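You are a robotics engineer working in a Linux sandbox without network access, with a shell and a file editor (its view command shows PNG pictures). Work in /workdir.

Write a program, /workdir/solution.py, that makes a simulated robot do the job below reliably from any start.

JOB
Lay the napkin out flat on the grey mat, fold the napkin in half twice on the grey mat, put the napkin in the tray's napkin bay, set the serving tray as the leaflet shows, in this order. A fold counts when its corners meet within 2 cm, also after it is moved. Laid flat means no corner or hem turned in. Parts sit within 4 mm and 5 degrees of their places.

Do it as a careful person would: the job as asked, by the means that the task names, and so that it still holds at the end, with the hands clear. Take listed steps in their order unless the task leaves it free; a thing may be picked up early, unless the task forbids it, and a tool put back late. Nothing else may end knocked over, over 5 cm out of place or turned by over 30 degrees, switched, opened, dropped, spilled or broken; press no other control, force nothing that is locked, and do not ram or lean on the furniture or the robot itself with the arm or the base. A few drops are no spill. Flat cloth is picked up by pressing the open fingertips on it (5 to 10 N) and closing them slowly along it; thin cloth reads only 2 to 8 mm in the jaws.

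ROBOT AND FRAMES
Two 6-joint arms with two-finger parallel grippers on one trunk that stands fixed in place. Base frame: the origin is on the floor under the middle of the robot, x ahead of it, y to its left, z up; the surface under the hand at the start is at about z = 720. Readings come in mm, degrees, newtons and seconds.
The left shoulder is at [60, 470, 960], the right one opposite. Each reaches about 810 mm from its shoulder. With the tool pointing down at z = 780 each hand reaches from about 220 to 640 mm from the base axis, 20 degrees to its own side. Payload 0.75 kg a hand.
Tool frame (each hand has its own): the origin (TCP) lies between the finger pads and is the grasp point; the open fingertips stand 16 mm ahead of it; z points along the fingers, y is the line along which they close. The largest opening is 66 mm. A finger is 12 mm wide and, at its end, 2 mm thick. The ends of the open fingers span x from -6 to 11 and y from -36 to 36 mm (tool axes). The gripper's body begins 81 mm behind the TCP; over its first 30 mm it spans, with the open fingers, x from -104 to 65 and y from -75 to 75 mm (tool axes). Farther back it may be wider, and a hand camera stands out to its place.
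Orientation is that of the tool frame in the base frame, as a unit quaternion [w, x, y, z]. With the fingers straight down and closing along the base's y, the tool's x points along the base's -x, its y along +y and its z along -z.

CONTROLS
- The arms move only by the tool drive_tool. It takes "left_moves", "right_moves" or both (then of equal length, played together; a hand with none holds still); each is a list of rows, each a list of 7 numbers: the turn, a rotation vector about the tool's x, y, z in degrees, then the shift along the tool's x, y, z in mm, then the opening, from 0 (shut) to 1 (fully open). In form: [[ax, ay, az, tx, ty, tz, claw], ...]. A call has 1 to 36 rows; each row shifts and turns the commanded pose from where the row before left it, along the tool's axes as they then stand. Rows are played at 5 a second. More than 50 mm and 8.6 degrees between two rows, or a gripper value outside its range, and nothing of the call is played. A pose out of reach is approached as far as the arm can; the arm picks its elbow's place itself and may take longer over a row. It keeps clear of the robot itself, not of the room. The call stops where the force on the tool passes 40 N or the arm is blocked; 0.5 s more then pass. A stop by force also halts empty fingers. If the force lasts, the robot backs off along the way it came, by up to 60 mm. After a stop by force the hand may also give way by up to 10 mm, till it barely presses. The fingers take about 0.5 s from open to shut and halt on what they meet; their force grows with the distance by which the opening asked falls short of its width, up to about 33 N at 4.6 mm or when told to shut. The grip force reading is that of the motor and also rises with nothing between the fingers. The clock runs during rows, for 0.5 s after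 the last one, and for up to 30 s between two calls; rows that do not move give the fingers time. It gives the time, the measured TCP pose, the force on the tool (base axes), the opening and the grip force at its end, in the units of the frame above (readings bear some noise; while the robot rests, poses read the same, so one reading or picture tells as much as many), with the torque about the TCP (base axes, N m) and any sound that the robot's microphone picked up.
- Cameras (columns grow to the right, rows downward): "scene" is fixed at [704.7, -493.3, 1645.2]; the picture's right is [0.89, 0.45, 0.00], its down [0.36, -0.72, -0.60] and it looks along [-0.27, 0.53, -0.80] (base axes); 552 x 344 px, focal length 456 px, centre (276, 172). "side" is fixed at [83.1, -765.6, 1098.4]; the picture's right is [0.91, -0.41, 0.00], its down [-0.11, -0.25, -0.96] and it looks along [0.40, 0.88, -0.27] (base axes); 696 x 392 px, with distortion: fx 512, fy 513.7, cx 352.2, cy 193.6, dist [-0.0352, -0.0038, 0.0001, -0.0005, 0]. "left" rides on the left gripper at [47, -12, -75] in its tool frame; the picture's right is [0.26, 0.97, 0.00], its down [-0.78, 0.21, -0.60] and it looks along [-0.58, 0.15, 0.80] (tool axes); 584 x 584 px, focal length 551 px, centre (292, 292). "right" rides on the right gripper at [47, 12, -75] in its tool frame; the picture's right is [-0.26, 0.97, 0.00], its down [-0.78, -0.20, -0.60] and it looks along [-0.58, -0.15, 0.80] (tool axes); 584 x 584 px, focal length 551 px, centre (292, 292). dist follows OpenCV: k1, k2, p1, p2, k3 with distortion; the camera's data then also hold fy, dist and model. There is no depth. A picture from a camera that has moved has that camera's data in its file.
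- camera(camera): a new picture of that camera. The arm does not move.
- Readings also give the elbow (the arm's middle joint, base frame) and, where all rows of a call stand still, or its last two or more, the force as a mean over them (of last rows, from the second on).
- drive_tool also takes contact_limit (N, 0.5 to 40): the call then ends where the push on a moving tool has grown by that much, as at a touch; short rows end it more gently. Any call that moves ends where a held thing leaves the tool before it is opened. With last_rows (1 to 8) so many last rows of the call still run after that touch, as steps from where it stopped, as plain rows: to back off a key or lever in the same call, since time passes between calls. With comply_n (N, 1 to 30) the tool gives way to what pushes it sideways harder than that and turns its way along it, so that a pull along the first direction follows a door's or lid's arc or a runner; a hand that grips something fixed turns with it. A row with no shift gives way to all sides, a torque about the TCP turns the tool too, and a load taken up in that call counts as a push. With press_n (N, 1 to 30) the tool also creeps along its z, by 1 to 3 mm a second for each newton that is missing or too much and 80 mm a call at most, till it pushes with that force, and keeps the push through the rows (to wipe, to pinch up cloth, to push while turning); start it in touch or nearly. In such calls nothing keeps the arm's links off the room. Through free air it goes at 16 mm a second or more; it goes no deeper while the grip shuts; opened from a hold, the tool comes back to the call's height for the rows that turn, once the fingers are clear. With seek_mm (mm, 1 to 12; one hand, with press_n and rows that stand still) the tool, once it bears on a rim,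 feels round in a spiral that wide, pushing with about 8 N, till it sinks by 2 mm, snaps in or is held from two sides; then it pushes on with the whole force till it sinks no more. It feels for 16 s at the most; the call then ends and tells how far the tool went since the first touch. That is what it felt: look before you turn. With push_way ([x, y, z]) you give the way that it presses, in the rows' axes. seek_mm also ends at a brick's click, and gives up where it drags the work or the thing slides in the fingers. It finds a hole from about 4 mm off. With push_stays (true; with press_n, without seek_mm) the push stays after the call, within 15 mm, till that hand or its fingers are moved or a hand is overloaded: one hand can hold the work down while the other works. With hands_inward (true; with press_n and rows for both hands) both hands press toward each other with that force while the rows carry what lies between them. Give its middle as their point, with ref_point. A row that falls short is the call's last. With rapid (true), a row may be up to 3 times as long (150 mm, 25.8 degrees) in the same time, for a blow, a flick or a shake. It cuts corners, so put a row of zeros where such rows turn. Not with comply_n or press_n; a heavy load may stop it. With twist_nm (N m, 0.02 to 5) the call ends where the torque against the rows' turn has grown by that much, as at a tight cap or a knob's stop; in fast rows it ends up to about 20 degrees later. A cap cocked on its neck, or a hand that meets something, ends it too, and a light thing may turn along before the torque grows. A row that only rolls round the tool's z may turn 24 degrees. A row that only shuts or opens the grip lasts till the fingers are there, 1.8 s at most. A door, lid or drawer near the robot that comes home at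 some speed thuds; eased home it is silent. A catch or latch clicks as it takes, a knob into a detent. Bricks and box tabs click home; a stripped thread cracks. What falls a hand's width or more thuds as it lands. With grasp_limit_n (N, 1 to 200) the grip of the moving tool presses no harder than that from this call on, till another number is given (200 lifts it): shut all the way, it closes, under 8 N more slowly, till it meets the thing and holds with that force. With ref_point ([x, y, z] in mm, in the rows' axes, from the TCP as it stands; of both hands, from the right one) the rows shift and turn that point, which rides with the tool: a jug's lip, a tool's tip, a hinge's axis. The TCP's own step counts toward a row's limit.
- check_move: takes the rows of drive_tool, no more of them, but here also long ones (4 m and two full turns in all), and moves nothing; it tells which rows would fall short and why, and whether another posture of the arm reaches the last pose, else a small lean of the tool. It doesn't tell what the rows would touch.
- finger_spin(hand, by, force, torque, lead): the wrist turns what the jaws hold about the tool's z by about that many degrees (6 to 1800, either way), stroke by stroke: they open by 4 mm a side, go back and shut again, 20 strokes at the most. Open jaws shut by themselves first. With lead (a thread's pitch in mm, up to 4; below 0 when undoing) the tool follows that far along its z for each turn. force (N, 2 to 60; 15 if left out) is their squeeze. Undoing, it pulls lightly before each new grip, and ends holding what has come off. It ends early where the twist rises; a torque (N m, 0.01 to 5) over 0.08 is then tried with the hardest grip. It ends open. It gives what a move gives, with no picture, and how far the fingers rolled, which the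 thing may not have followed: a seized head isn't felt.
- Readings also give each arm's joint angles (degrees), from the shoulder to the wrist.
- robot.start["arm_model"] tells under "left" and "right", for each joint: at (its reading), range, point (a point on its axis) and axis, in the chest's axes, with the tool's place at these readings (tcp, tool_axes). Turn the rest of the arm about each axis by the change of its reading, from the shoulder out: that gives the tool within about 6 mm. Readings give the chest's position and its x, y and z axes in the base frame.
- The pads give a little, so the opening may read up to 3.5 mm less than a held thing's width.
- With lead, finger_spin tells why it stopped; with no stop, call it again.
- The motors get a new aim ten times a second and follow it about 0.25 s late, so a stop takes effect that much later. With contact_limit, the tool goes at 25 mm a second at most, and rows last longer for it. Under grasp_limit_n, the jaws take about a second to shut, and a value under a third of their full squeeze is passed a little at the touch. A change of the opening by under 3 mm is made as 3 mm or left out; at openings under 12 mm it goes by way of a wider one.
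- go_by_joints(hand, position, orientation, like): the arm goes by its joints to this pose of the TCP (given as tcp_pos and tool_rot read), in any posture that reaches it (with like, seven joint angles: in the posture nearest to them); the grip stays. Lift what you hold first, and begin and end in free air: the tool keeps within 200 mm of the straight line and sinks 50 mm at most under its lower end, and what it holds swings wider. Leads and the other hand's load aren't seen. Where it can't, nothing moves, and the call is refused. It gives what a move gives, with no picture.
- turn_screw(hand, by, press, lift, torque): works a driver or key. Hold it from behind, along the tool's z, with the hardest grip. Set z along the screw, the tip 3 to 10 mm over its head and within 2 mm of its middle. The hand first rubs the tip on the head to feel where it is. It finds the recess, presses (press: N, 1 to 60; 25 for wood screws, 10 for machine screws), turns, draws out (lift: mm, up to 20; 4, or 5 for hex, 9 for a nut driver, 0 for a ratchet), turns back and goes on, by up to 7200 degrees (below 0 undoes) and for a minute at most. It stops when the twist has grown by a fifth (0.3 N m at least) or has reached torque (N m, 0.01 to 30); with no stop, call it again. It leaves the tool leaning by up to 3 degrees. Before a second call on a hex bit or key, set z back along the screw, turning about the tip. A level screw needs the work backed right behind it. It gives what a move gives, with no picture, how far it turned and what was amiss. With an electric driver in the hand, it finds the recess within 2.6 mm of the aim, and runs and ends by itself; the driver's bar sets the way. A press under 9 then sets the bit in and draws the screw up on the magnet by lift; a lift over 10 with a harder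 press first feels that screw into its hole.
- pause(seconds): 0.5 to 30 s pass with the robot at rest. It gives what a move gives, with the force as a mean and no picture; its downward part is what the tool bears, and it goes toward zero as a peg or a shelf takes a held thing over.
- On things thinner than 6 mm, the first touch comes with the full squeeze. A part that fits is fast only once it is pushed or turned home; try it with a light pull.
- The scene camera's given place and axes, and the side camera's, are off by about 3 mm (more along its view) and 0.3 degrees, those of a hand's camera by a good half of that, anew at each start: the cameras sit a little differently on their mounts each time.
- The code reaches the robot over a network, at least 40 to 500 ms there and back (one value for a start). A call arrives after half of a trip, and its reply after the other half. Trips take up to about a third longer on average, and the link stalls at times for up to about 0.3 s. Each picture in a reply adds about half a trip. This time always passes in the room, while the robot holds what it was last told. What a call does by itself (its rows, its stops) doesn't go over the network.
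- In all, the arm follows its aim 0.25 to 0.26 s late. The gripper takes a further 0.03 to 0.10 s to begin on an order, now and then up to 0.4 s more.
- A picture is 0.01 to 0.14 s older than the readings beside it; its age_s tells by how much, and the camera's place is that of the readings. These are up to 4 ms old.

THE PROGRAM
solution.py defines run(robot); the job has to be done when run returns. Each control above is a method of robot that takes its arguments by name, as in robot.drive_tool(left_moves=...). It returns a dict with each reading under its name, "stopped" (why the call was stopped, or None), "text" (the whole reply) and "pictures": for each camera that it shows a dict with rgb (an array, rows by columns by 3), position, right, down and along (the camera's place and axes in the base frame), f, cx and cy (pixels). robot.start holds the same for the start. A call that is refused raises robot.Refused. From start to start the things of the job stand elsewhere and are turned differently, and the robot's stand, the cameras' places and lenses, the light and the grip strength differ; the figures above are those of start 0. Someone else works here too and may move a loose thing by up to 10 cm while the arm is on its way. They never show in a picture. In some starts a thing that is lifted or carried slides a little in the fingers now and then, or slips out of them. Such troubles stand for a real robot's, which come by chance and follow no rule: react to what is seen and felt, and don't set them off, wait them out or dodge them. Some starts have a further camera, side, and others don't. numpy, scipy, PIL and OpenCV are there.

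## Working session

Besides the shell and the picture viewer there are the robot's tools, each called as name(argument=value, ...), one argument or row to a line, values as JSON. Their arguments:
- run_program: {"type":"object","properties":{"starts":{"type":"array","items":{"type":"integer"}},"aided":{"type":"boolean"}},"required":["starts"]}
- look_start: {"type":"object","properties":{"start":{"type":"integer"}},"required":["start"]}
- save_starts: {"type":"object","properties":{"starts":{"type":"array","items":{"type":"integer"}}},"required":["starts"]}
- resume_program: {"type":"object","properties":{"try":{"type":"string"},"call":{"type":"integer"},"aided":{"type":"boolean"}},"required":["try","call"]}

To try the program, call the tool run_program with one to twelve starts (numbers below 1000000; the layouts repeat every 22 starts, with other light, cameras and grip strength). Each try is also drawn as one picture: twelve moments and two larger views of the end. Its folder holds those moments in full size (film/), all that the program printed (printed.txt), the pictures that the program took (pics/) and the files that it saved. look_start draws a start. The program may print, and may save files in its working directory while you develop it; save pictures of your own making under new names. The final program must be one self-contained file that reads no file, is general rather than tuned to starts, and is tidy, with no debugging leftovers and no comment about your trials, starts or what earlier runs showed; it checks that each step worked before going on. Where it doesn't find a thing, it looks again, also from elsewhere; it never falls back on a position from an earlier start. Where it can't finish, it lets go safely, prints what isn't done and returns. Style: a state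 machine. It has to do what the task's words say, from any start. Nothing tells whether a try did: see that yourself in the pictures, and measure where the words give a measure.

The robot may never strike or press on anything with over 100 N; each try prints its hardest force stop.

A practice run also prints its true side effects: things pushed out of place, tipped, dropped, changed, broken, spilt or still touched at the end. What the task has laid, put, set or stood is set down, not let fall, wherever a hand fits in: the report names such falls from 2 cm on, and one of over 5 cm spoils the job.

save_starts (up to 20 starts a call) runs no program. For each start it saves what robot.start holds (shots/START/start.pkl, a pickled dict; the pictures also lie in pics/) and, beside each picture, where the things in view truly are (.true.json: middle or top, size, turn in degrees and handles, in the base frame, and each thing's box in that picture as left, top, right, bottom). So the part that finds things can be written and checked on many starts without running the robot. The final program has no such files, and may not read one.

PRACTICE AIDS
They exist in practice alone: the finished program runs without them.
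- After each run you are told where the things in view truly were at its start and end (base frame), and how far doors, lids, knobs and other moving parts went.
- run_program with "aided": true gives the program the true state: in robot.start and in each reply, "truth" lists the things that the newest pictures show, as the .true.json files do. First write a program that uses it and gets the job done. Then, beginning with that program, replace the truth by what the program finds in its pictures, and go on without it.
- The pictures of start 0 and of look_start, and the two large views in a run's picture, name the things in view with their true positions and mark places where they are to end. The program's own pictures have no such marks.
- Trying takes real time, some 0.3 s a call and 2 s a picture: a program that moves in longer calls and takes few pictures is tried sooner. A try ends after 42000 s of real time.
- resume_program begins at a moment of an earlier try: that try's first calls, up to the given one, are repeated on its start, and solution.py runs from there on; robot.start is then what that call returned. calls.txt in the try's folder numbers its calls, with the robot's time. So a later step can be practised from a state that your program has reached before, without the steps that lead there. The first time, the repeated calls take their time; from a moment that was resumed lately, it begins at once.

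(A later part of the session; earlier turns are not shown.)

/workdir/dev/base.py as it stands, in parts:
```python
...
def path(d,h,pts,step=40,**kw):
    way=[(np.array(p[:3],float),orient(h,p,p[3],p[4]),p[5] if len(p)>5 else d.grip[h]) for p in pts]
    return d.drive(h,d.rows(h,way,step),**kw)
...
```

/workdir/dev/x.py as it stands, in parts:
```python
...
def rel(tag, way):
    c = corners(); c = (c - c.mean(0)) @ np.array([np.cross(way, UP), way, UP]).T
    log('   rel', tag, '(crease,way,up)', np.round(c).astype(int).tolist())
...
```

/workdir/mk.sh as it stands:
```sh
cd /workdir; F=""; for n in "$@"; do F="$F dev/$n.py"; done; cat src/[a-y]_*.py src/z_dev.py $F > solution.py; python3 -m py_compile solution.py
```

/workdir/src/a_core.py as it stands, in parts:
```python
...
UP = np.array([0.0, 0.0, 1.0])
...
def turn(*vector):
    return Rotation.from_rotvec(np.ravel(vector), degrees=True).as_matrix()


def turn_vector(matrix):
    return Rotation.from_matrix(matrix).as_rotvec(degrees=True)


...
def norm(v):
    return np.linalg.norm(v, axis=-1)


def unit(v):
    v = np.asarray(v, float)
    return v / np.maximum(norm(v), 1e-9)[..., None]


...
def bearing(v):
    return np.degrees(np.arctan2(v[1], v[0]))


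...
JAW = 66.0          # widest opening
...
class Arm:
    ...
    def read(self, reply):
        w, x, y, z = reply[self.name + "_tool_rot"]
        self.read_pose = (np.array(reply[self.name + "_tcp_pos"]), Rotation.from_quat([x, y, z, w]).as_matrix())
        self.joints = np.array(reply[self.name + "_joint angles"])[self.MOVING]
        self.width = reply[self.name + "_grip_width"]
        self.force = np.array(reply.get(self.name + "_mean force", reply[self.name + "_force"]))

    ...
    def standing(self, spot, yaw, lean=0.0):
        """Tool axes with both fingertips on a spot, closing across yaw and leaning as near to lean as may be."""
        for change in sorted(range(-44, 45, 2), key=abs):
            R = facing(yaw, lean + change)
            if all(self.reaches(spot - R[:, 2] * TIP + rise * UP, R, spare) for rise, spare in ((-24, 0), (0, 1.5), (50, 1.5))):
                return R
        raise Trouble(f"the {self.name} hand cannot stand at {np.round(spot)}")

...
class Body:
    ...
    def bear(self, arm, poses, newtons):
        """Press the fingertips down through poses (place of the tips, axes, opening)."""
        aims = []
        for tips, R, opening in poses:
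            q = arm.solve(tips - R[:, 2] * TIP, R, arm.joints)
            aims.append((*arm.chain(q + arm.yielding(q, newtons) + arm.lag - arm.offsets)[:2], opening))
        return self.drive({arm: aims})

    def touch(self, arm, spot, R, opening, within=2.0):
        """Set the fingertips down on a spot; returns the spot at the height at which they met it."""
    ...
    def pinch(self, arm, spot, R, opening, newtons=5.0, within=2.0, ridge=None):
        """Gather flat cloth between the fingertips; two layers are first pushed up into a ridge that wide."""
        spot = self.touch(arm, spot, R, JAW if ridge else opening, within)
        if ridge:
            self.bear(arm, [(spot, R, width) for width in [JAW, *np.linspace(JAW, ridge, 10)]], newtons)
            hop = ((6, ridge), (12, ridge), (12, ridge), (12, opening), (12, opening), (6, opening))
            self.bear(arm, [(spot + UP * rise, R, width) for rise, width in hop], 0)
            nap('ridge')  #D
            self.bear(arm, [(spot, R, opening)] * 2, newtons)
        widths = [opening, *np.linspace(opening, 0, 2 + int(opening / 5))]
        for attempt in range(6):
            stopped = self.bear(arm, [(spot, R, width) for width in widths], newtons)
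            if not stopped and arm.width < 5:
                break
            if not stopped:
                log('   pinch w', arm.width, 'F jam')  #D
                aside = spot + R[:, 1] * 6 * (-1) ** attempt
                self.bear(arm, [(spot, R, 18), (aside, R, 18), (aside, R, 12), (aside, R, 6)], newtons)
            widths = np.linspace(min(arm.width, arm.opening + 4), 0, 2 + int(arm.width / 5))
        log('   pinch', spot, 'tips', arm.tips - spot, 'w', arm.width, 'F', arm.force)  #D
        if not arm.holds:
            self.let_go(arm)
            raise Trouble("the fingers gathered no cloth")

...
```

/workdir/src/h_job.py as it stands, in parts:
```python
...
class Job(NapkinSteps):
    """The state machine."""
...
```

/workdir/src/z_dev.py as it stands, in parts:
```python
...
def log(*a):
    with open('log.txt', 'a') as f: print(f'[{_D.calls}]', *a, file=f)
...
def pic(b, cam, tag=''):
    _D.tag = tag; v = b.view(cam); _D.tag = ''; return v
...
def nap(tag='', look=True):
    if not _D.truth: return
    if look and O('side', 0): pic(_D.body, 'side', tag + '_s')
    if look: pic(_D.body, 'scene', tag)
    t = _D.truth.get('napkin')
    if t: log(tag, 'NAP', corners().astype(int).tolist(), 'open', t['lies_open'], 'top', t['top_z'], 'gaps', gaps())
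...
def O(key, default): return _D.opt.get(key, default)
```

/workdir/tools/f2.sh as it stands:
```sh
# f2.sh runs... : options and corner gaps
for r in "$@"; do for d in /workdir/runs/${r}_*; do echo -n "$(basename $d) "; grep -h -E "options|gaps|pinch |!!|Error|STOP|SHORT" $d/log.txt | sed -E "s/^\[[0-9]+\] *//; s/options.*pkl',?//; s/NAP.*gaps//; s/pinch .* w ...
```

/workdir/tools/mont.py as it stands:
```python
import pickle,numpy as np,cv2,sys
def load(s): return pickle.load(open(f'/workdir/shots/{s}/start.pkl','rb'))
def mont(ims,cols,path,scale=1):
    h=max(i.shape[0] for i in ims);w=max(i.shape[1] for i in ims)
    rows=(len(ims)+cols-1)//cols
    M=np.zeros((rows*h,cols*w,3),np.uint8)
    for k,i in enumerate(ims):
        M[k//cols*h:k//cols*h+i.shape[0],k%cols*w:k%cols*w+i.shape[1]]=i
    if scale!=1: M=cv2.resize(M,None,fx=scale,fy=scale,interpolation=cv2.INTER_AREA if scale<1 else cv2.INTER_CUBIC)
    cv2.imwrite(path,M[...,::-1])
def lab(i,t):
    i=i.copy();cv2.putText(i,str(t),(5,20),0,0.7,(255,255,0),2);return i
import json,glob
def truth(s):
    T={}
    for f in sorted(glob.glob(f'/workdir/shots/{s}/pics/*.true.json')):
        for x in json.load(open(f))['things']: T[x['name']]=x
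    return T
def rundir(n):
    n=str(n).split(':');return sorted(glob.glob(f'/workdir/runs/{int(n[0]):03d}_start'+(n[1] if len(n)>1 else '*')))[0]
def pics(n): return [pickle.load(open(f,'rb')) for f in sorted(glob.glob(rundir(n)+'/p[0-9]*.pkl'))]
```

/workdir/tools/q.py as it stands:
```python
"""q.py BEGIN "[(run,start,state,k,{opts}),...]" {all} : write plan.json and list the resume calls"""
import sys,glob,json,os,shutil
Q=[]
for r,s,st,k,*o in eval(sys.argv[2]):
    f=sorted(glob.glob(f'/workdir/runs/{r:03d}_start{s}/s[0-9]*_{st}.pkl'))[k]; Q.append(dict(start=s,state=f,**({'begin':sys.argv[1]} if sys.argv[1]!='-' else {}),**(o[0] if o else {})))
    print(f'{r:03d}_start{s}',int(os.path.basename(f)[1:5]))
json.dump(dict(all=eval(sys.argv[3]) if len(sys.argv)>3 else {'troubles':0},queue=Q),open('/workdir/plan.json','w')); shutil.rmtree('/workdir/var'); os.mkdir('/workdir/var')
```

```bash
cd /workdir && sh tools/f2.sh 148 149 150; grep -h rel runs/1{48,49,50}_*/log.txt; python3 tools/row.py "148 149" 6 "pinched top top_s past laid @pivot @hang" "(450,350,770)" "(300,600,120,420)" 220; cp view/m.png view/a.png;  python3 tools/row.py "150" 6 "down free pinched3 top3 top3_s laid3 @rehang" "(450,480,770)" "(300,600,200,500)" 220; python3 -c "
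import cv2,numpy as np
cv2.imwrite('/workdir/view/m.png',np.vstack([cv2.imread('/workdir/view/a.png'),cv2.imread('/workdir/view/m.png')]))"
```

```text
148_start6  keys: [[0,60,0],[0,120,0],[40,152,0],[90,160,10],[150,145,20],[200,110,30],[235,65,40],[255,16,40]]|STOP drive_tool stopped in row 6 (left hand): the held thing left the tool; the commanded pose is now the measured one|ridge  [333,10,335,8,343,325]|pinch w 8.9 F jam|pinch w 8.7 F jam|pinch w 8.6 F jam|pinch w 8.9 F jam|pinch w 8.6 F jam|pinch w 8.6 F jam|w 8.9|!! pivot the fingers gathered no cloth|
149_start6  begin: hang|ridge  [335,9,337,7,344,328]|pinch w 8.6 F jam|pinch w 8.0 F jam|pinch w 7.8 F jam|pinch w 7.6 F jam|pinch w 7.4 F jam|pinch w 7.4 F jam|w 7.8|!! hang the fingers gathered no cloth|
150_start6  begin: rehang,in_v: 93,to_v: 93,h: 120,to_u: 70,first: 30,last: -45|ridge  [364,10,366,8,374,356]|pinch w 8.0 F jam|pinch w 8.7 F jam|pinch w 7.6 F jam|pinch w 8.7 F jam|pinch w 8.7 F jam|pinch w 8.4 F jam|w 8.9|!! rehang the fingers gathered no cloth|
[229]    rel start (crease,way,up) [[-3, -190, 0], [0, 181, 1], [5, 191, 0], [-2, -181, 0]]
[229]    rel start (crease,way,up) [[-3, -190, 0], [0, 181, 1], [5, 191, 0], [-2, -181, 0]]
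[229]    rel start (crease,way,up) [[5, 190, 0], [-2, -181, 1], [-7, -191, 0], [4, 181, 0]]
```

View /workdir/view/m.png

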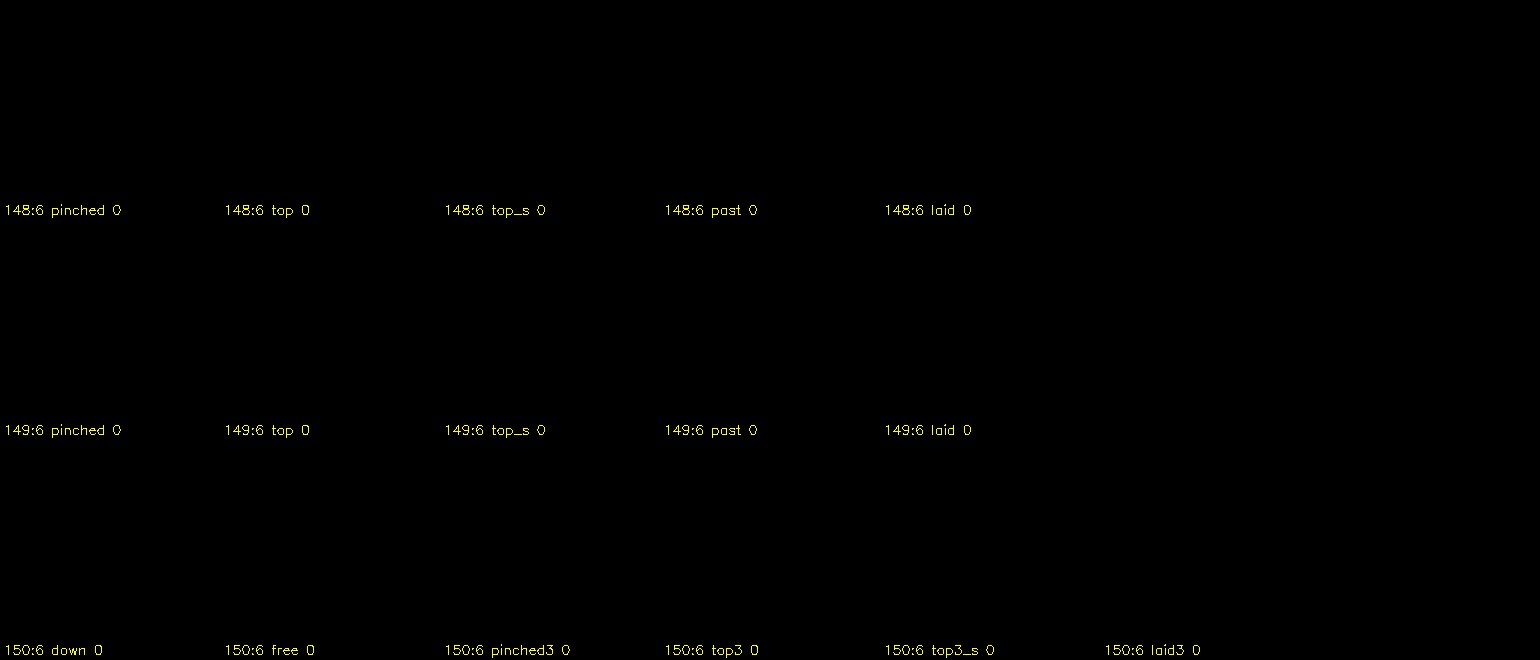

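```bash
cd /workdir && cat >> dev/x.py <<'E'
def _watch(self):
    body, left, right = self.body, self.left, self.right
    corners = self.strip.corners()
    way = unit(corners[1] + corners[0] - corners[2] - corners[3]); across = np.cross(UP, way)
    spot = corners.mean(0) + across * O('off', 0) + way * O('bias', 0)
    rel('start', way); log('   rel spot', spot, 'true', globals()['corners']().mean(0))
    R = left.standing(spot, bearing(across))
    spot = body.touch(left, spot, R, O('w0', JAW))
    def look(): pic(body, left, 'w!'); log('   rel w', left.width, left.tips - spot, left.force)
    for widths, newtons in O('steps', (((66, 66), 12), ((60, 55, 50, 45), 12), ((40, 35, 30, 26), 12), (None, 66), ((66, 66, 60, 55, 50, 45), 12), ((40, 35, 30, 26), 12), ((20, 14), 12), ((8, 0, 0), 12))):
        if widths is None:
            w = left.opening
            body.bear(left, [(spot + UP * rise, R, width) for rise, width in ((6, w), (12, w), (12, w), (12, newtons), (12, newtons), (6, newtons))], 0)
        else: body.bear(left, [(spot, R, w) for w in widths], newtons)
        look()
    nap('pinched'); rel('pinched', way)
    return 'flap'
Job.watch = _watch
E
sh mk.sh main x && python3 tools/q.py watch "[(142,6,'pivot',0,{}),(142,6,'pivot',0,dict(bias=7))]" "{'troubles':0}"
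```

```text
142_start6 229
142_start6 229
```

resume_program(
  try="142_start6",
  call=229,
  aided=true,
)

```text
start 6: the program ran to its end; ended at 456 s after 22 calls; force stops 0; side effects: table napkin is still touched; picture: runs/151_start6/film.png
truly, at the start (base frame, mm): napkin middle [356.0, -28.0, 747.0], its own corners [[263.0, 68.0, 727.0], [301.0, -100.0, 727.0], [350.0, -38.0, 797.0], [444.0, 70.0, 727.0]], 21% lying open; grey mat top [518.0, 370.0, 720.0], turned -90.0 degrees; tray's napkin bay top [345.0, -21.0, 726.0], turned -89.0 degrees; serving tray middle [385.0, -20.0, 730.0], turned -89.0 degrees; oil cruet middle [603.0, -199.0, 767.0], turned 83.0 degrees; yellow stopper middle [549.0, -279.0, 733.0], turned 86.0 degrees; salt pot middle [442.0, -247.0, 743.0], turned -38.0 degrees; blue lid middle [480.0, -364.0, 732.0], turned -91.0 degrees; oregano pot middle [357.0, -249.0, 743.0], turned -5.0 degrees; green lid middle [341.0, -349.0, 732.0], turned -11.0 degrees; pepper pot middle [275.0, -221.0, 743.0], turned 3.0 degrees; black lid middle [250.0, -316.0, 732.0], turned 95.0 degrees; caper jar middle [443.0, -525.0, 753.0], turned -90.0 degrees; olive oil tin middle [312.0, -525.0, 740.0], turned 0.0 degrees; sea salt box middle [533.0, -520.0, 740.0], turned -86.0 degrees; shipping label middle [593.0, -645.0, 795.0], turned -90.0 degrees
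truly, at the end (base frame, mm): napkin middle [441.0, 438.0, 724.0], its own corners [[525.0, 589.0, 721.0], [523.0, 290.0, 721.0], [520.0, 275.0, 721.0], [525.0, 583.0, 721.0]], 41% lying open; grey mat top [518.0, 370.0, 720.0], turned -90.0 degrees; tray's napkin bay top [345.0, -21.0, 726.0], turned -89.0 degrees; serving tray middle [385.0, -20.0, 730.0], turned -89.0 degrees; oil cruet middle [603.0, -199.0, 767.0], turned 83.0 degrees; yellow stopper middle [549.0, -279.0, 733.0], turned 86.0 degrees; salt pot middle [442.0, -247.0, 743.0], turned -38.0 degrees; blue lid middle [480.0, -364.0, 732.0], turned -91.0 degrees; oregano pot middle [357.0, -249.0, 743.0], turned -5.0 degrees; green lid middle [341.0, -349.0, 732.0], turned -11.0 degrees; pepper pot middle [275.0, -221.0, 743.0], turned 3.0 degrees; black lid middle [250.0, -316.0, 732.0], turned 95.0 degrees; folded t-shirt middle [421.0, 799.0, 751.0], turned -89.0 degrees; folded t-shirt middle [418.0, 803.0, 730.0], turned -91.0 degrees; olive oil tin middle [312.0, -525.0, 740.0], turned 0.0 degrees; caper jar middle [443.0, -525.0, 753.0], turned -90.0 degrees
```

resume_program(
  try="142_start6",
  call=229,
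  aided=true,
)

```text
start 6: the program ran to its end; ended at 454 s after 22 calls; force stops 0; side effects: table napkin is still touched; picture: runs/152_start6/film.png
truly, at the start (base frame, mm): napkin middle [356.0, -28.0, 747.0], its own corners [[263.0, 68.0, 727.0], [301.0, -100.0, 727.0], [350.0, -38.0, 797.0], [444.0, 70.0, 727.0]], 21% lying open; grey mat top [518.0, 370.0, 720.0], turned -90.0 degrees; tray's napkin bay top [345.0, -21.0, 726.0], turned -89.0 degrees; serving tray middle [385.0, -20.0, 730.0], turned -89.0 degrees; oil cruet middle [603.0, -199.0, 767.0], turned 83.0 degrees; yellow stopper middle [549.0, -279.0, 733.0], turned 86.0 degrees; salt pot middle [442.0, -247.0, 743.0], turned -38.0 degrees; blue lid middle [480.0, -364.0, 732.0], turned -91.0 degrees; oregano pot middle [357.0, -249.0, 743.0], turned -5.0 degrees; green lid middle [341.0, -349.0, 732.0], turned -11.0 degrees; pepper pot middle [275.0, -221.0, 743.0], turned 3.0 degrees; black lid middle [250.0, -316.0, 732.0], turned 95.0 degrees; caper jar middle [443.0, -525.0, 753.0], turned -90.0 degrees; olive oil tin middle [312.0, -525.0, 740.0], turned 0.0 degrees; sea salt box middle [533.0, -520.0, 740.0], turned -86.0 degrees; shipping label middle [593.0, -645.0, 795.0], turned -90.0 degrees
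truly, at the end (base frame, mm): napkin middle [443.0, 444.0, 726.0], its own corners [[528.0, 590.0, 722.0], [523.0, 304.0, 721.0], [520.0, 292.0, 721.0], [528.0, 585.0, 721.0]], 39% lying open; grey mat top [518.0, 370.0, 720.0], turned -90.0 degrees; tray's napkin bay top [345.0, -21.0, 726.0], turned -89.0 degrees; serving tray middle [385.0, -20.0, 730.0], turned -89.0 degrees; oil cruet middle [603.0, -199.0, 767.0], turned 83.0 degrees; yellow stopper middle [549.0, -279.0, 733.0], turned 86.0 degrees; salt pot middle [442.0, -247.0, 743.0], turned -38.0 degrees; blue lid middle [480.0, -364.0, 732.0], turned -91.0 degrees; oregano pot middle [357.0, -249.0, 743.0], turned -5.0 degrees; green lid middle [341.0, -349.0, 732.0], turned -11.0 degrees; pepper pot middle [275.0, -221.0, 743.0], turned 3.0 degrees; black lid middle [250.0, -316.0, 732.0], turned 95.0 degrees; folded t-shirt middle [421.0, 799.0, 751.0], turned -89.0 degrees; folded t-shirt middle [418.0, 803.0, 730.0], turned -91.0 degrees; olive oil tin middle [312.0, -525.0, 740.0], turned 0.0 degrees; caper jar middle [443.0, -525.0, 753.0], turned -90.0 degrees
```

```bash
cd /workdir && grep -h rel runs/15[12]_*/log.txt; python3 - <<'E'
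import sys;sys.path.insert(0,'/workdir/tools')
from geo import *
rows=[]
for r in ('151:6','152:6'):
    P=[p for p in pics(r) if p['tag']=='w!']
    ims=[cv2.resize(p['rgb'][0:400,60:560][::-1,::-1].copy(),(375,300),interpolation=cv2.INTER_AREA) for p in P]
    rows+=[np.hstack(ims[:4]),np.hstack(ims[4:8])]
cv2.imwrite('/workdir/view/m.png',np.vstack(rows)[:,:,::-1])
E
```

```text
[229]    rel start (crease,way,up) [[-3, -190, 0], [0, 181, 1], [5, 191, 0], [-2, -181, 0]]
[229]    rel spot [454.1 440.3 721. ] true [530.  439.8 721.2]
[236]    rel w 63.5 [-0.8  0.1  0. ] [ 1.  -0.2 20.1]
[238]    rel w 42.9 [-0.3  0.5  0.1] [ 1.1  0.2 19.1]
[240]    rel w 25.5 [-0.6 -0.2  0.3] [ 6.2  2.2 14.7]
[242]    rel w 65.9 [-6.1 -5.1  2.6] [ 2.6 -0.6  0.3]
[244]    rel w 43.5 [-4.5 -2.9  0.4] [-0.4  0.7 16.7]
[246]    rel w 24.5 [-4.6  0.   0.3] [-1.8  2.6 16.3]
[248]    rel w 13.1 [-4.3 -1.3  0.3] [-0.6  2.2 17.1]
[250]    rel w 8.6 [-4.6 -3.1  0.2] [-1.2  1.3 16.1]
[251]    rel pinched (crease,way,up) [[-1, -155, 0], [0, 144, 0], [3, 159, 0], [-1, -149, 0]]
[229]    rel start (crease,way,up) [[-3, -190, 0], [0, 181, 1], [5, 191, 0], [-2, -181, 0]]
[229]    rel spot [454.  433.3 721. ] true [530.  439.8 721.2]
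[236]    rel w 63.5 [-2.2 -0.2  0.1] [-5.2  1.5 18.6]
[238]    rel w 43.5 [-1.5  2.  -0. ] [-3.5  1.  19.3]
[240]    rel w 25.6 [-1.3  2.4 -0. ] [-3.5  1.5 18.6]
[242]    rel w 65.9 [-3.1 -1.   1.5] [ 2.4 -0.6 -0.1]
[244]    rel w 44.5 [-1.9  2.   0.2] [-0.9  0.7 19.6]
[246]    rel w 24.7 [-1.5  1.6  0.2] [-1.2  0.8 19.2]
[248]    rel w 12.5 [-1.4  1.9  0.2] [-0.8  1.1 19.3]
[250]    rel w 8.6 [-1.2  2.1  0.3] [-0.3  0.9 19.8]
[251]    rel pinched (crease,way,up) [[-3, -147, 1], [1, 139, 0], [4, 151, 0], [-3, -142, 0]]
```

View /workdir/view/m.png

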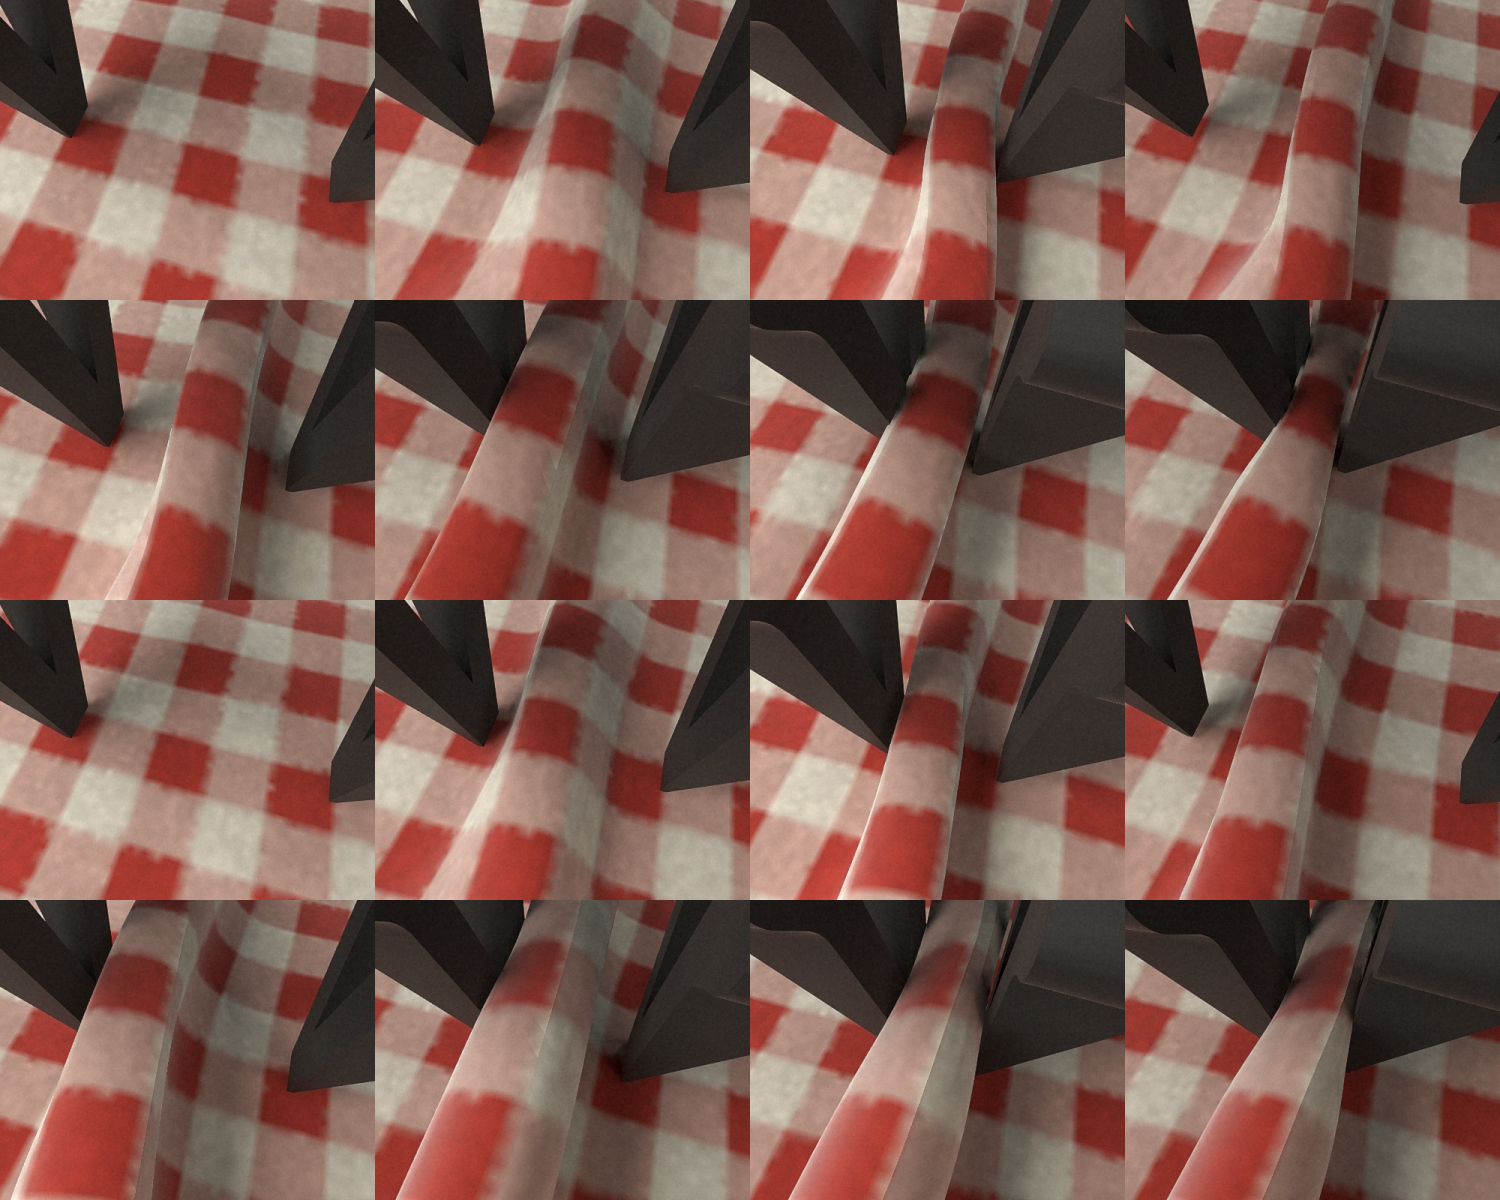

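```bash
cd /workdir; python3 - <<'E'
import sys,glob,re;sys.path.insert(0,'/workdir/tools')
from geo import *
P=[p for p in pics('151:6') if p['tag']=='w!'];Q=[p for p in pics('152:6') if p['tag']=='w!']
ims=[p['rgb'][::-1,::-1] for p in (P[1],P[3],Q[1])]
cv2.imwrite('/workdir/view/m.png',np.hstack(ims)[:,:,::-1])
for f in sorted(glob.glob('runs/1[0-3]*/log.txt')):
    for l in open(f):
        m=re.search(r'\] strip NAP (\[\[.*\]\]) open (\S+) top (\S+)',l)
        if m:
            c=np.array(eval(m[1]),float);d=np.linalg.norm(c-np.roll(c,-1,0),axis=1)
            if d[0]<d[1]: c=np.roll(c,-1,0)
            u=c[1]-c[0];u/=np.linalg.norm(u);v=np.cross([0,0,1],u)
            print(f[5:-8],'along',np.round([(c[3]-c[0])@u,(c[2]-c[1])@u]),'across',np.round([(c[3]-c[0])@v,(c[2]-c[1])@v]),'len',np.round([np.linalg.norm(c[1]-c[0]),np.linalg.norm(c[3]-c[2])]),'top',m[3])
E
```

```text
126_start19 along [-5. -5.] across [9. 4.] len [372. 372.] top 743.0
```

View /workdir/view/m.png

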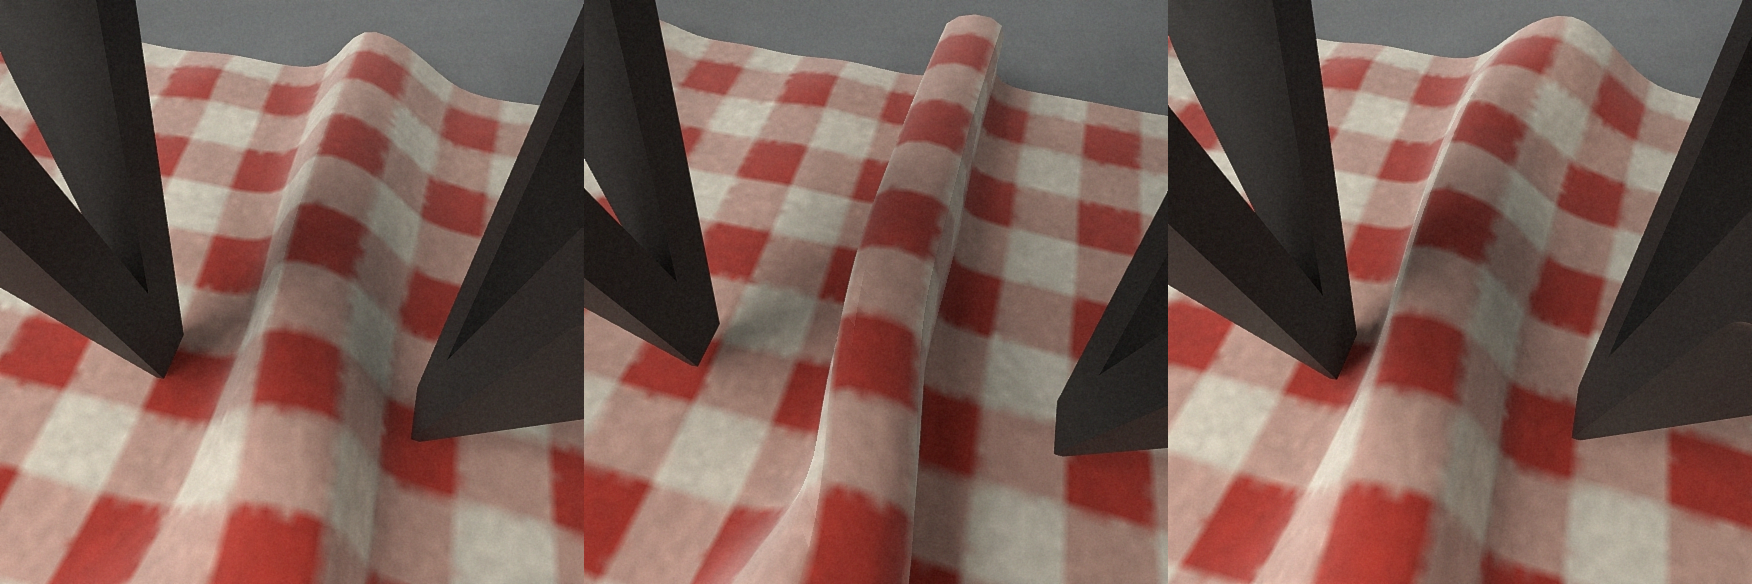

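```bash
cd /workdir && python3 - <<'E'
import glob,re,numpy as np
cuts=[];W=[]
for f in sorted(glob.glob('runs/*/log.txt')):
    for l in open(f):
        m=re.search(r'cuts \[(.*)\]',l)
        if m: cuts+=[int(float(x)) for x in m[1].split()]
        m=re.search(r' cut (\d+)',l)
        if m: cuts.append(int(m[1]))
        m=re.search(r'pinch .* w ([0-9.]+) F',l)
        if m: W.append(float(m[1]))
print(np.bincount(np.clip(cuts,0,60)))
print(np.histogram(W,np.arange(0,16,0.75))[0])
for f in sorted(glob.glob('runs/1[0-3]*/log.txt')):
    L=[l for l in open(f) if 'NAP' in l]
    for l in L:
        m=re.search(r'NAP (\[\[.*\]\]) open (\S+) top (\S+)',l)
        c=np.array(eval(m[1]),float);d=np.linalg.norm(c-np.roll(c,-1,0),axis=1)
        if d[0]<d[1]: c=np.roll(c,-1,0);d=np.roll(d,-1)
        if d[0]>355 and d[2]>355 and d[1]<40 and d[3]<40 and 'seen' in l and c[:,2].max()<730:
            u=c[1]-c[0];u/=np.linalg.norm(u);v=np.cross([0,0,1],u)
            print(f[5:-8],'along',np.round([(c[3]-c[0])@u,(c[2]-c[1])@u]),'across',np.round([(c[3]-c[0])@v,(c[2]-c[1])@v]),'open',m[2],'top',m[3]);break
E
sed -n '/def pinch/,/def slide/p' src_130/a_core.py
```

```text
[ 0  0  0 15 26 27 28 13 13  8  7  2  6 11  5  2  0  2  1  1  2  0  2  1
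  2  0  1  0  3  0  2  3  1  1]
[ 7  4 66 26 11  3  0  2  1  2  1  6  6  9  0  1  0  0  0  0  0]
103_start5 along [-6. -1.] across [ 3. -6.] open 0.41 top 760.0
110_start19 along [-17. -21.] across [ 1. -8.] open 0.49 top 744.0
110_start6 along [ 9. 10.] across [-2. -4.] open 0.51 top 736.0
126_start19 along [-5. -5.] across [9. 4.] open 0.5 top 743.0
131_start6 along [ 9. 10.] across [-2. -4.] open 0.51 top 736.0
138_start6 along [ 8. 11.] across [-1. -7.] open 0.51 top 734.0
    def pinch(self, arm, spot, R, opening, newtons=5.0, within=2.0, first=None):
        """Gather flat cloth between the fingertips; several layers are first pushed up into a ridge."""
        spot = self.touch(arm, spot, R, first or opening, within)
        if first:
            ridge = O('ridge', 26)
            self.bear(arm, [(spot, R, width) for width in [first, *np.linspace(first, ridge, 10)]], newtons)
            self.bear(arm, [(spot + UP * rise, R, width) for rise, width in ((6, ridge), (12, ridge), (12, ridge), (12, opening), (12, opening), (6, opening))], 0)
            nap('ridge')  #D
            self.bear(arm, [(spot, R, opening)] * 2, newtons)
        widths = [opening, *np.linspace(opening, 0, 2 + int(opening / 5))]
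        for _ in range(3):
            if not self.bear(arm, [(spot, R, width) for width in widths], newtons):
                break
            widths = np.linspace(arm.width, 0, 2 + int(arm.width / 5))
        log('   pinch', spot, 'tips', arm.tips - spot, 'w', arm.width, 'F', arm.force)  #D
        if not arm.holds:
            self.let_go(arm)
            raise Trouble("the fingers gathered no cloth")

    def slide(self, arm, spot, goal, yaw):
```

```bash
cd /workdir && python3 - <<'E'
s=open('src/a_core.py').read()
s=s.replace("""            if not stopped and arm.width < 5:
                break
            if not stopped:""","""            if not stopped and (arm.width < 5 or attempt == 5):
                break
            if not stopped:""")
s=s.replace("""                aside = spot + R[:, 1] * 6 * (-1) ** attempt
                self.bear(arm, [(spot, R, 18), (aside, R, 18), (aside, R, 12), (aside, R, 6)], newtons)
""","""                leaning = turn(R[:, 0] * O('unjam', 28) * (-1) ** attempt) @ R  #D
                self.bear(arm, [(spot + 2 * UP, turn(turn_vector(leaning @ R.T) * k / 5) @ R, 15) for k in range(6)], 2)
                self.bear(arm, [(spot + 2 * UP, leaning, w) for w in (15, 10, 5, 0, 0)], 2)
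                log('   pinch w', arm.width, 'F leaning')  #D
                self.bear(arm, [(spot + 2 * UP, turn(turn_vector(leaning @ R.T) * k / 5) @ R, 0) for k in range(5, -1, -1)], 2)
                if arm.width < 5:
                    break
""")
open('src/a_core.py','w').write(s)
E
sh mk.sh main x && python3 tools/q.py - "[(142,6,'pivot',0,dict(begin='rehang',in_v=86,to_v=86,h=120,in_u=20,to_u=64,first=30,last=-45)),(142,6,'pivot',0,dict(begin='hang')),(142,6,'pivot',0,dict(bias=-4,keys=((0,60,0),(0,120,0),(40,152,0),(90,160,10),(150,145,20),(200,110,30),(235,65,40),(255,16,40))))]" "{'troubles':0,'side':1}"
```

```text
142_start6 229
142_start6 229
142_start6 229
```

resume_program(
  try="142_start6",
  call=229,
  aided=true,
)

```text
start 6: the program ran to its end; ended at 519 s after 51 calls; force stops 0; side effects: none; picture: runs/153_start6/film.png
truly, at the start (base frame, mm): napkin middle [356.0, -28.0, 747.0], its own corners [[263.0, 68.0, 727.0], [301.0, -100.0, 727.0], [350.0, -38.0, 797.0], [444.0, 70.0, 727.0]], 21% lying open; grey mat top [518.0, 370.0, 720.0], turned -90.0 degrees; tray's napkin bay top [345.0, -21.0, 726.0], turned -89.0 degrees; serving tray middle [385.0, -20.0, 730.0], turned -89.0 degrees; oil cruet middle [603.0, -199.0, 767.0], turned 83.0 degrees; yellow stopper middle [549.0, -279.0, 733.0], turned 86.0 degrees; salt pot middle [442.0, -247.0, 743.0], turned -38.0 degrees; blue lid middle [480.0, -364.0, 732.0], turned -91.0 degrees; oregano pot middle [357.0, -249.0, 743.0], turned -5.0 degrees; green lid middle [341.0, -349.0, 732.0], turned -11.0 degrees; pepper pot middle [275.0, -221.0, 743.0], turned 3.0 degrees; black lid middle [250.0, -316.0, 732.0], turned 95.0 degrees; caper jar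 middle [443.0, -525.0, 753.0], turned -90.0 degrees; olive oil tin middle [312.0, -525.0, 740.0], turned 0.0 degrees; sea salt box middle [533.0, -520.0, 740.0], turned -86.0 degrees; shipping label middle [593.0, -645.0, 795.0], turned -90.0 degrees
truly, at the end (base frame, mm): napkin middle [441.0, 341.0, 730.0], its own corners [[477.0, 438.0, 722.0], [486.0, 444.0, 728.0], [497.0, 430.0, 721.0], [486.0, 431.0, 721.0]], 20% lying open; grey mat top [518.0, 370.0, 720.0], turned -90.0 degrees; tray's napkin bay top [345.0, -21.0, 726.0], turned -89.0 degrees; serving tray middle [385.0, -20.0, 730.0], turned -89.0 degrees; oil cruet middle [603.0, -199.0, 767.0], turned 83.0 degrees; yellow stopper middle [549.0, -279.0, 733.0], turned 86.0 degrees; salt pot middle [442.0, -247.0, 743.0], turned -38.0 degrees; blue lid middle [480.0, -364.0, 732.0], turned -91.0 degrees; oregano pot middle [357.0, -249.0, 743.0], turned -5.0 degrees; green lid middle [341.0, -349.0, 732.0], turned -11.0 degrees; pepper pot middle [275.0, -221.0, 743.0], turned 3.0 degrees; black lid middle [250.0, -316.0, 732.0], turned 95.0 degrees; olive oil tin middle [312.0, -525.0, 740.0], turned 0.0 degrees; caper jar middle [443.0, -525.0, 753.0], turned -90.0 degrees
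```

resume_program(
  try="142_start6",
  call=229,
  aided=true,
)

```text
start 6: the program ran to its end; ended at 480 s after 29 calls; force stops 0; side effects: none; picture: runs/154_start6/film.png
truly, at the start (base frame, mm): napkin middle [356.0, -28.0, 747.0], its own corners [[263.0, 68.0, 727.0], [301.0, -100.0, 727.0], [350.0, -38.0, 797.0], [444.0, 70.0, 727.0]], 21% lying open; grey mat top [518.0, 370.0, 720.0], turned -90.0 degrees; tray's napkin bay top [345.0, -21.0, 726.0], turned -89.0 degrees; serving tray middle [385.0, -20.0, 730.0], turned -89.0 degrees; oil cruet middle [603.0, -199.0, 767.0], turned 83.0 degrees; yellow stopper middle [549.0, -279.0, 733.0], turned 86.0 degrees; salt pot middle [442.0, -247.0, 743.0], turned -38.0 degrees; blue lid middle [480.0, -364.0, 732.0], turned -91.0 degrees; oregano pot middle [357.0, -249.0, 743.0], turned -5.0 degrees; green lid middle [341.0, -349.0, 732.0], turned -11.0 degrees; pepper pot middle [275.0, -221.0, 743.0], turned 3.0 degrees; black lid middle [250.0, -316.0, 732.0], turned 95.0 degrees; caper jar middle [443.0, -525.0, 753.0], turned -90.0 degrees; olive oil tin middle [312.0, -525.0, 740.0], turned 0.0 degrees; sea salt box middle [533.0, -520.0, 740.0], turned -86.0 degrees; shipping label middle [593.0, -645.0, 795.0], turned -90.0 degrees
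truly, at the end (base frame, mm): napkin middle [445.0, 286.0, 728.0], its own corners [[533.0, 376.0, 721.0], [510.0, 372.0, 721.0], [499.0, 386.0, 721.0], [508.0, 385.0, 723.0]], 25% lying open; grey mat top [518.0, 370.0, 720.0], turned -90.0 degrees; tray's napkin bay top [345.0, -21.0, 726.0], turned -89.0 degrees; serving tray middle [385.0, -20.0, 730.0], turned -89.0 degrees; oil cruet middle [603.0, -199.0, 767.0], turned 83.0 degrees; yellow stopper middle [549.0, -279.0, 733.0], turned 86.0 degrees; salt pot middle [442.0, -247.0, 743.0], turned -38.0 degrees; blue lid middle [480.0, -364.0, 732.0], turned -91.0 degrees; oregano pot middle [357.0, -249.0, 743.0], turned -5.0 degrees; green lid middle [341.0, -349.0, 732.0], turned -11.0 degrees; pepper pot middle [275.0, -221.0, 743.0], turned 3.0 degrees; black lid middle [250.0, -316.0, 732.0], turned 95.0 degrees; olive oil tin middle [312.0, -525.0, 740.0], turned 0.0 degrees; caper jar middle [443.0, -525.0, 753.0], turned -90.0 degrees
```

resume_program(
  try="142_start6",
  call=229,
  aided=true,
)

```text
start 6: the program ran to its end; ended at 470 s after 26 calls; force stops 0; side effects: none; picture: runs/155_start6/film.png
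truly, at the start (base frame, mm): napkin middle [356.0, -28.0, 747.0], its own corners [[263.0, 68.0, 727.0], [301.0, -100.0, 727.0], [350.0, -38.0, 797.0], [444.0, 70.0, 727.0]], 21% lying open; grey mat top [518.0, 370.0, 720.0], turned -90.0 degrees; tray's napkin bay top [345.0, -21.0, 726.0], turned -89.0 degrees; serving tray middle [385.0, -20.0, 730.0], turned -89.0 degrees; oil cruet middle [603.0, -199.0, 767.0], turned 83.0 degrees; yellow stopper middle [549.0, -279.0, 733.0], turned 86.0 degrees; salt pot middle [442.0, -247.0, 743.0], turned -38.0 degrees; blue lid middle [480.0, -364.0, 732.0], turned -91.0 degrees; oregano pot middle [357.0, -249.0, 743.0], turned -5.0 degrees; green lid middle [341.0, -349.0, 732.0], turned -11.0 degrees; pepper pot middle [275.0, -221.0, 743.0], turned 3.0 degrees; black lid middle [250.0, -316.0, 732.0], turned 95.0 degrees; caper jar middle [443.0, -525.0, 753.0], turned -90.0 degrees; olive oil tin middle [312.0, -525.0, 740.0], turned 0.0 degrees; sea salt box middle [533.0, -520.0, 740.0], turned -86.0 degrees; shipping label middle [593.0, -645.0, 795.0], turned -90.0 degrees
truly, at the end (base frame, mm): napkin middle [441.0, 252.0, 732.0], its own corners [[511.0, 345.0, 722.0], [503.0, 326.0, 720.0], [516.0, 347.0, 721.0], [524.0, 326.0, 723.0]], 22% lying open; grey mat top [518.0, 370.0, 720.0], turned -90.0 degrees; tray's napkin bay top [345.0, -21.0, 726.0], turned -89.0 degrees; serving tray middle [385.0, -20.0, 730.0], turned -89.0 degrees; oil cruet middle [603.0, -199.0, 767.0], turned 83.0 degrees; yellow stopper middle [549.0, -279.0, 733.0], turned 86.0 degrees; salt pot middle [442.0, -247.0, 743.0], turned -38.0 degrees; blue lid middle [480.0, -364.0, 732.0], turned -91.0 degrees; oregano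 pot middle [357.0, -249.0, 743.0], turned -5.0 degrees; green lid middle [341.0, -349.0, 732.0], turned -11.0 degrees; pepper pot middle [275.0, -221.0, 743.0], turned 3.0 degrees; black lid middle [250.0, -316.0, 732.0], turned 95.0 degrees; olive oil tin middle [312.0, -525.0, 740.0], turned 0.0 degrees; caper jar middle [443.0, -525.0, 753.0], turned -90.0 degrees
```

```bash
cd /workdir && sh tools/f2.sh 153 154 155; grep -h rel runs/15[345]_*/log.txt
```

```text
153_start6  begin: rehang,in_v: 86,to_v: 86,h: 120,in_u: 20,to_u: 64,first: 30,last: -45|ridge  [365,10,365,9,374,356]|w 2.3|pinched  [372,12,372,8,380,364]|top  [249,14,254,8,261,242]|down  [48,39,72,8,80,42]|pinch w 2.1 F [ 9.6  0.2 27.2]|free  [43,51,75,8,83,37]|w 2.7|pinched3  [49,55,96,8,103,42]|top3  [95,35,129,15,127,97]|laid3  [12,20,11,11,22,14]|
154_start6  begin: hang|STOP drive_tool stopped in row 6 (left hand): the held thing left the tool; the commanded pose is now the measured one|ridge  [333,10,335,8,343,325]|pinch w 8.6 F jam|pinch w 8.2 F leaning|w 2.9|pinched  [295,18,309,4,313,291]|top  [19,11,15,10,16,20]|past  [17,25,8,7,9,24]|laid  [23,17,9,26,35,13]|
155_start6  bias: -4,keys: [[0,60,0],[0,120,0],[40,152,0],[90,160,10],[150,145,20],[200,110,30],[235,65,40],[255,16,40]]|ridge  [335,11,337,8,345,327]|w 2.5|pinched  [284,12,292,4,296,280]|top  [52,45,19,19,16,52]|past  [17,24,24,19,7,21]|laid  [20,24,23,24,5,21]|
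[229]    rel start (crease,way,up) [[5, 190, 0], [-2, -181, 1], [-7, -191, 0], [4, 181, 0]]
[248]    rel pinched (crease,way,up) [[18, 189, 0], [-13, -181, 0], [-22, -189, 0], [17, 181, 0]]
[254]    rel down (crease,way,up) [[9, 29, -13], [-4, -6, 17], [-13, -44, 10], [8, 21, -13]]
[260]    rel end (crease,way,up) [[9, 31, -7], [-5, -3, 17], [-11, -50, -3], [8, 23, -7]]
[262]    rel length 198
[270]    rel pinched3 (crease,way,up) [[-9, -39, -4], [3, 8, 7], [15, 62, 2], [-9, -31, -5]]
[273]    rel top3 (crease,way,up) [[12, 45, -30], [-5, -37, 15], [-5, -58, 43], [-3, 50, -28]]
[276]    rel laid3 (crease,way,up) [[9, -3, -1], [0, -8, 6], [-10, 7, -2], [1, 4, -2]]
[280]    rel end (crease,way,up) [[9, -2, -1], [0, -8, 5], [-10, 6, -2], [1, 5, -2]]
[229]    rel start (crease,way,up) [[-3, -190, 0], [0, 181, 1], [5, 191, 0], [-2, -181, 0]]
[245]    rel pinched (crease,way,up) [[-2, -153, 1], [0, 142, 0], [4, 160, 0], [-3, -149, 0]]
[248]    rel top (crease,way,up) [[-10, 0, 0], [7, 7, 6], [6, 1, -4], [-4, -9, 0]]
[254]    rel laid (crease,way,up) [[-21, 4, 0], [2, 8, 0], [14, -6, 0], [5, -5, 2]]
[258]    rel end (crease,way,up) [[-21, 4, 0], [2, 8, 0], [14, -6, 0], [5, -5, 2]]
[229]    rel start (crease,way,up) [[-3, -190, 0], [0, 181, 1], [5, 191, 0], [-2, -181, 0]]
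[242]    rel pinched (crease,way,up) [[-2, -146, 0], [1, 138, 0], [5, 150, 0], [-4, -142, 0]]
[245]    rel top (crease,way,up) [[-2, -18, 3], [23, 28, -8], [-8, -6, -7], [-13, -5, 12]]
[251]    rel laid (crease,way,up) [[3, -9, 0], [10, 10, -2], [-2, -11, -1], [-11, 11, 2]]
[255]    rel end (crease,way,up) [[3, -9, 0], [10, 10, -2], [-2, -11, 0], [-11, 10, 2]]
```

```bash
cd /workdir && python3 tools/row.py "153" 6 "free pinched3 top3 top3_s laid3 @rehang" "(450,480,770)" "(290,590,190,490)" 260; cp view/m.png view/a.png; python3 tools/row.py "154" 6 "pinched top top_s past laid @hang" "(450,400,790)" "(300,600,130,430)" 260; cp view/m.png view/b.png; python3 tools/row.py "155" 6 "pinched top top_s past laid @pivot" "(450,350,790)" "(300,600,110,410)" 260; python3 -c "
import cv2,numpy as np
cv2.imwrite('/workdir/view/m.png',np.vstack([cv2.imread('/workdir/view/%s.png'%n) for n in 'abm']))"
```

```text
(no output)
```

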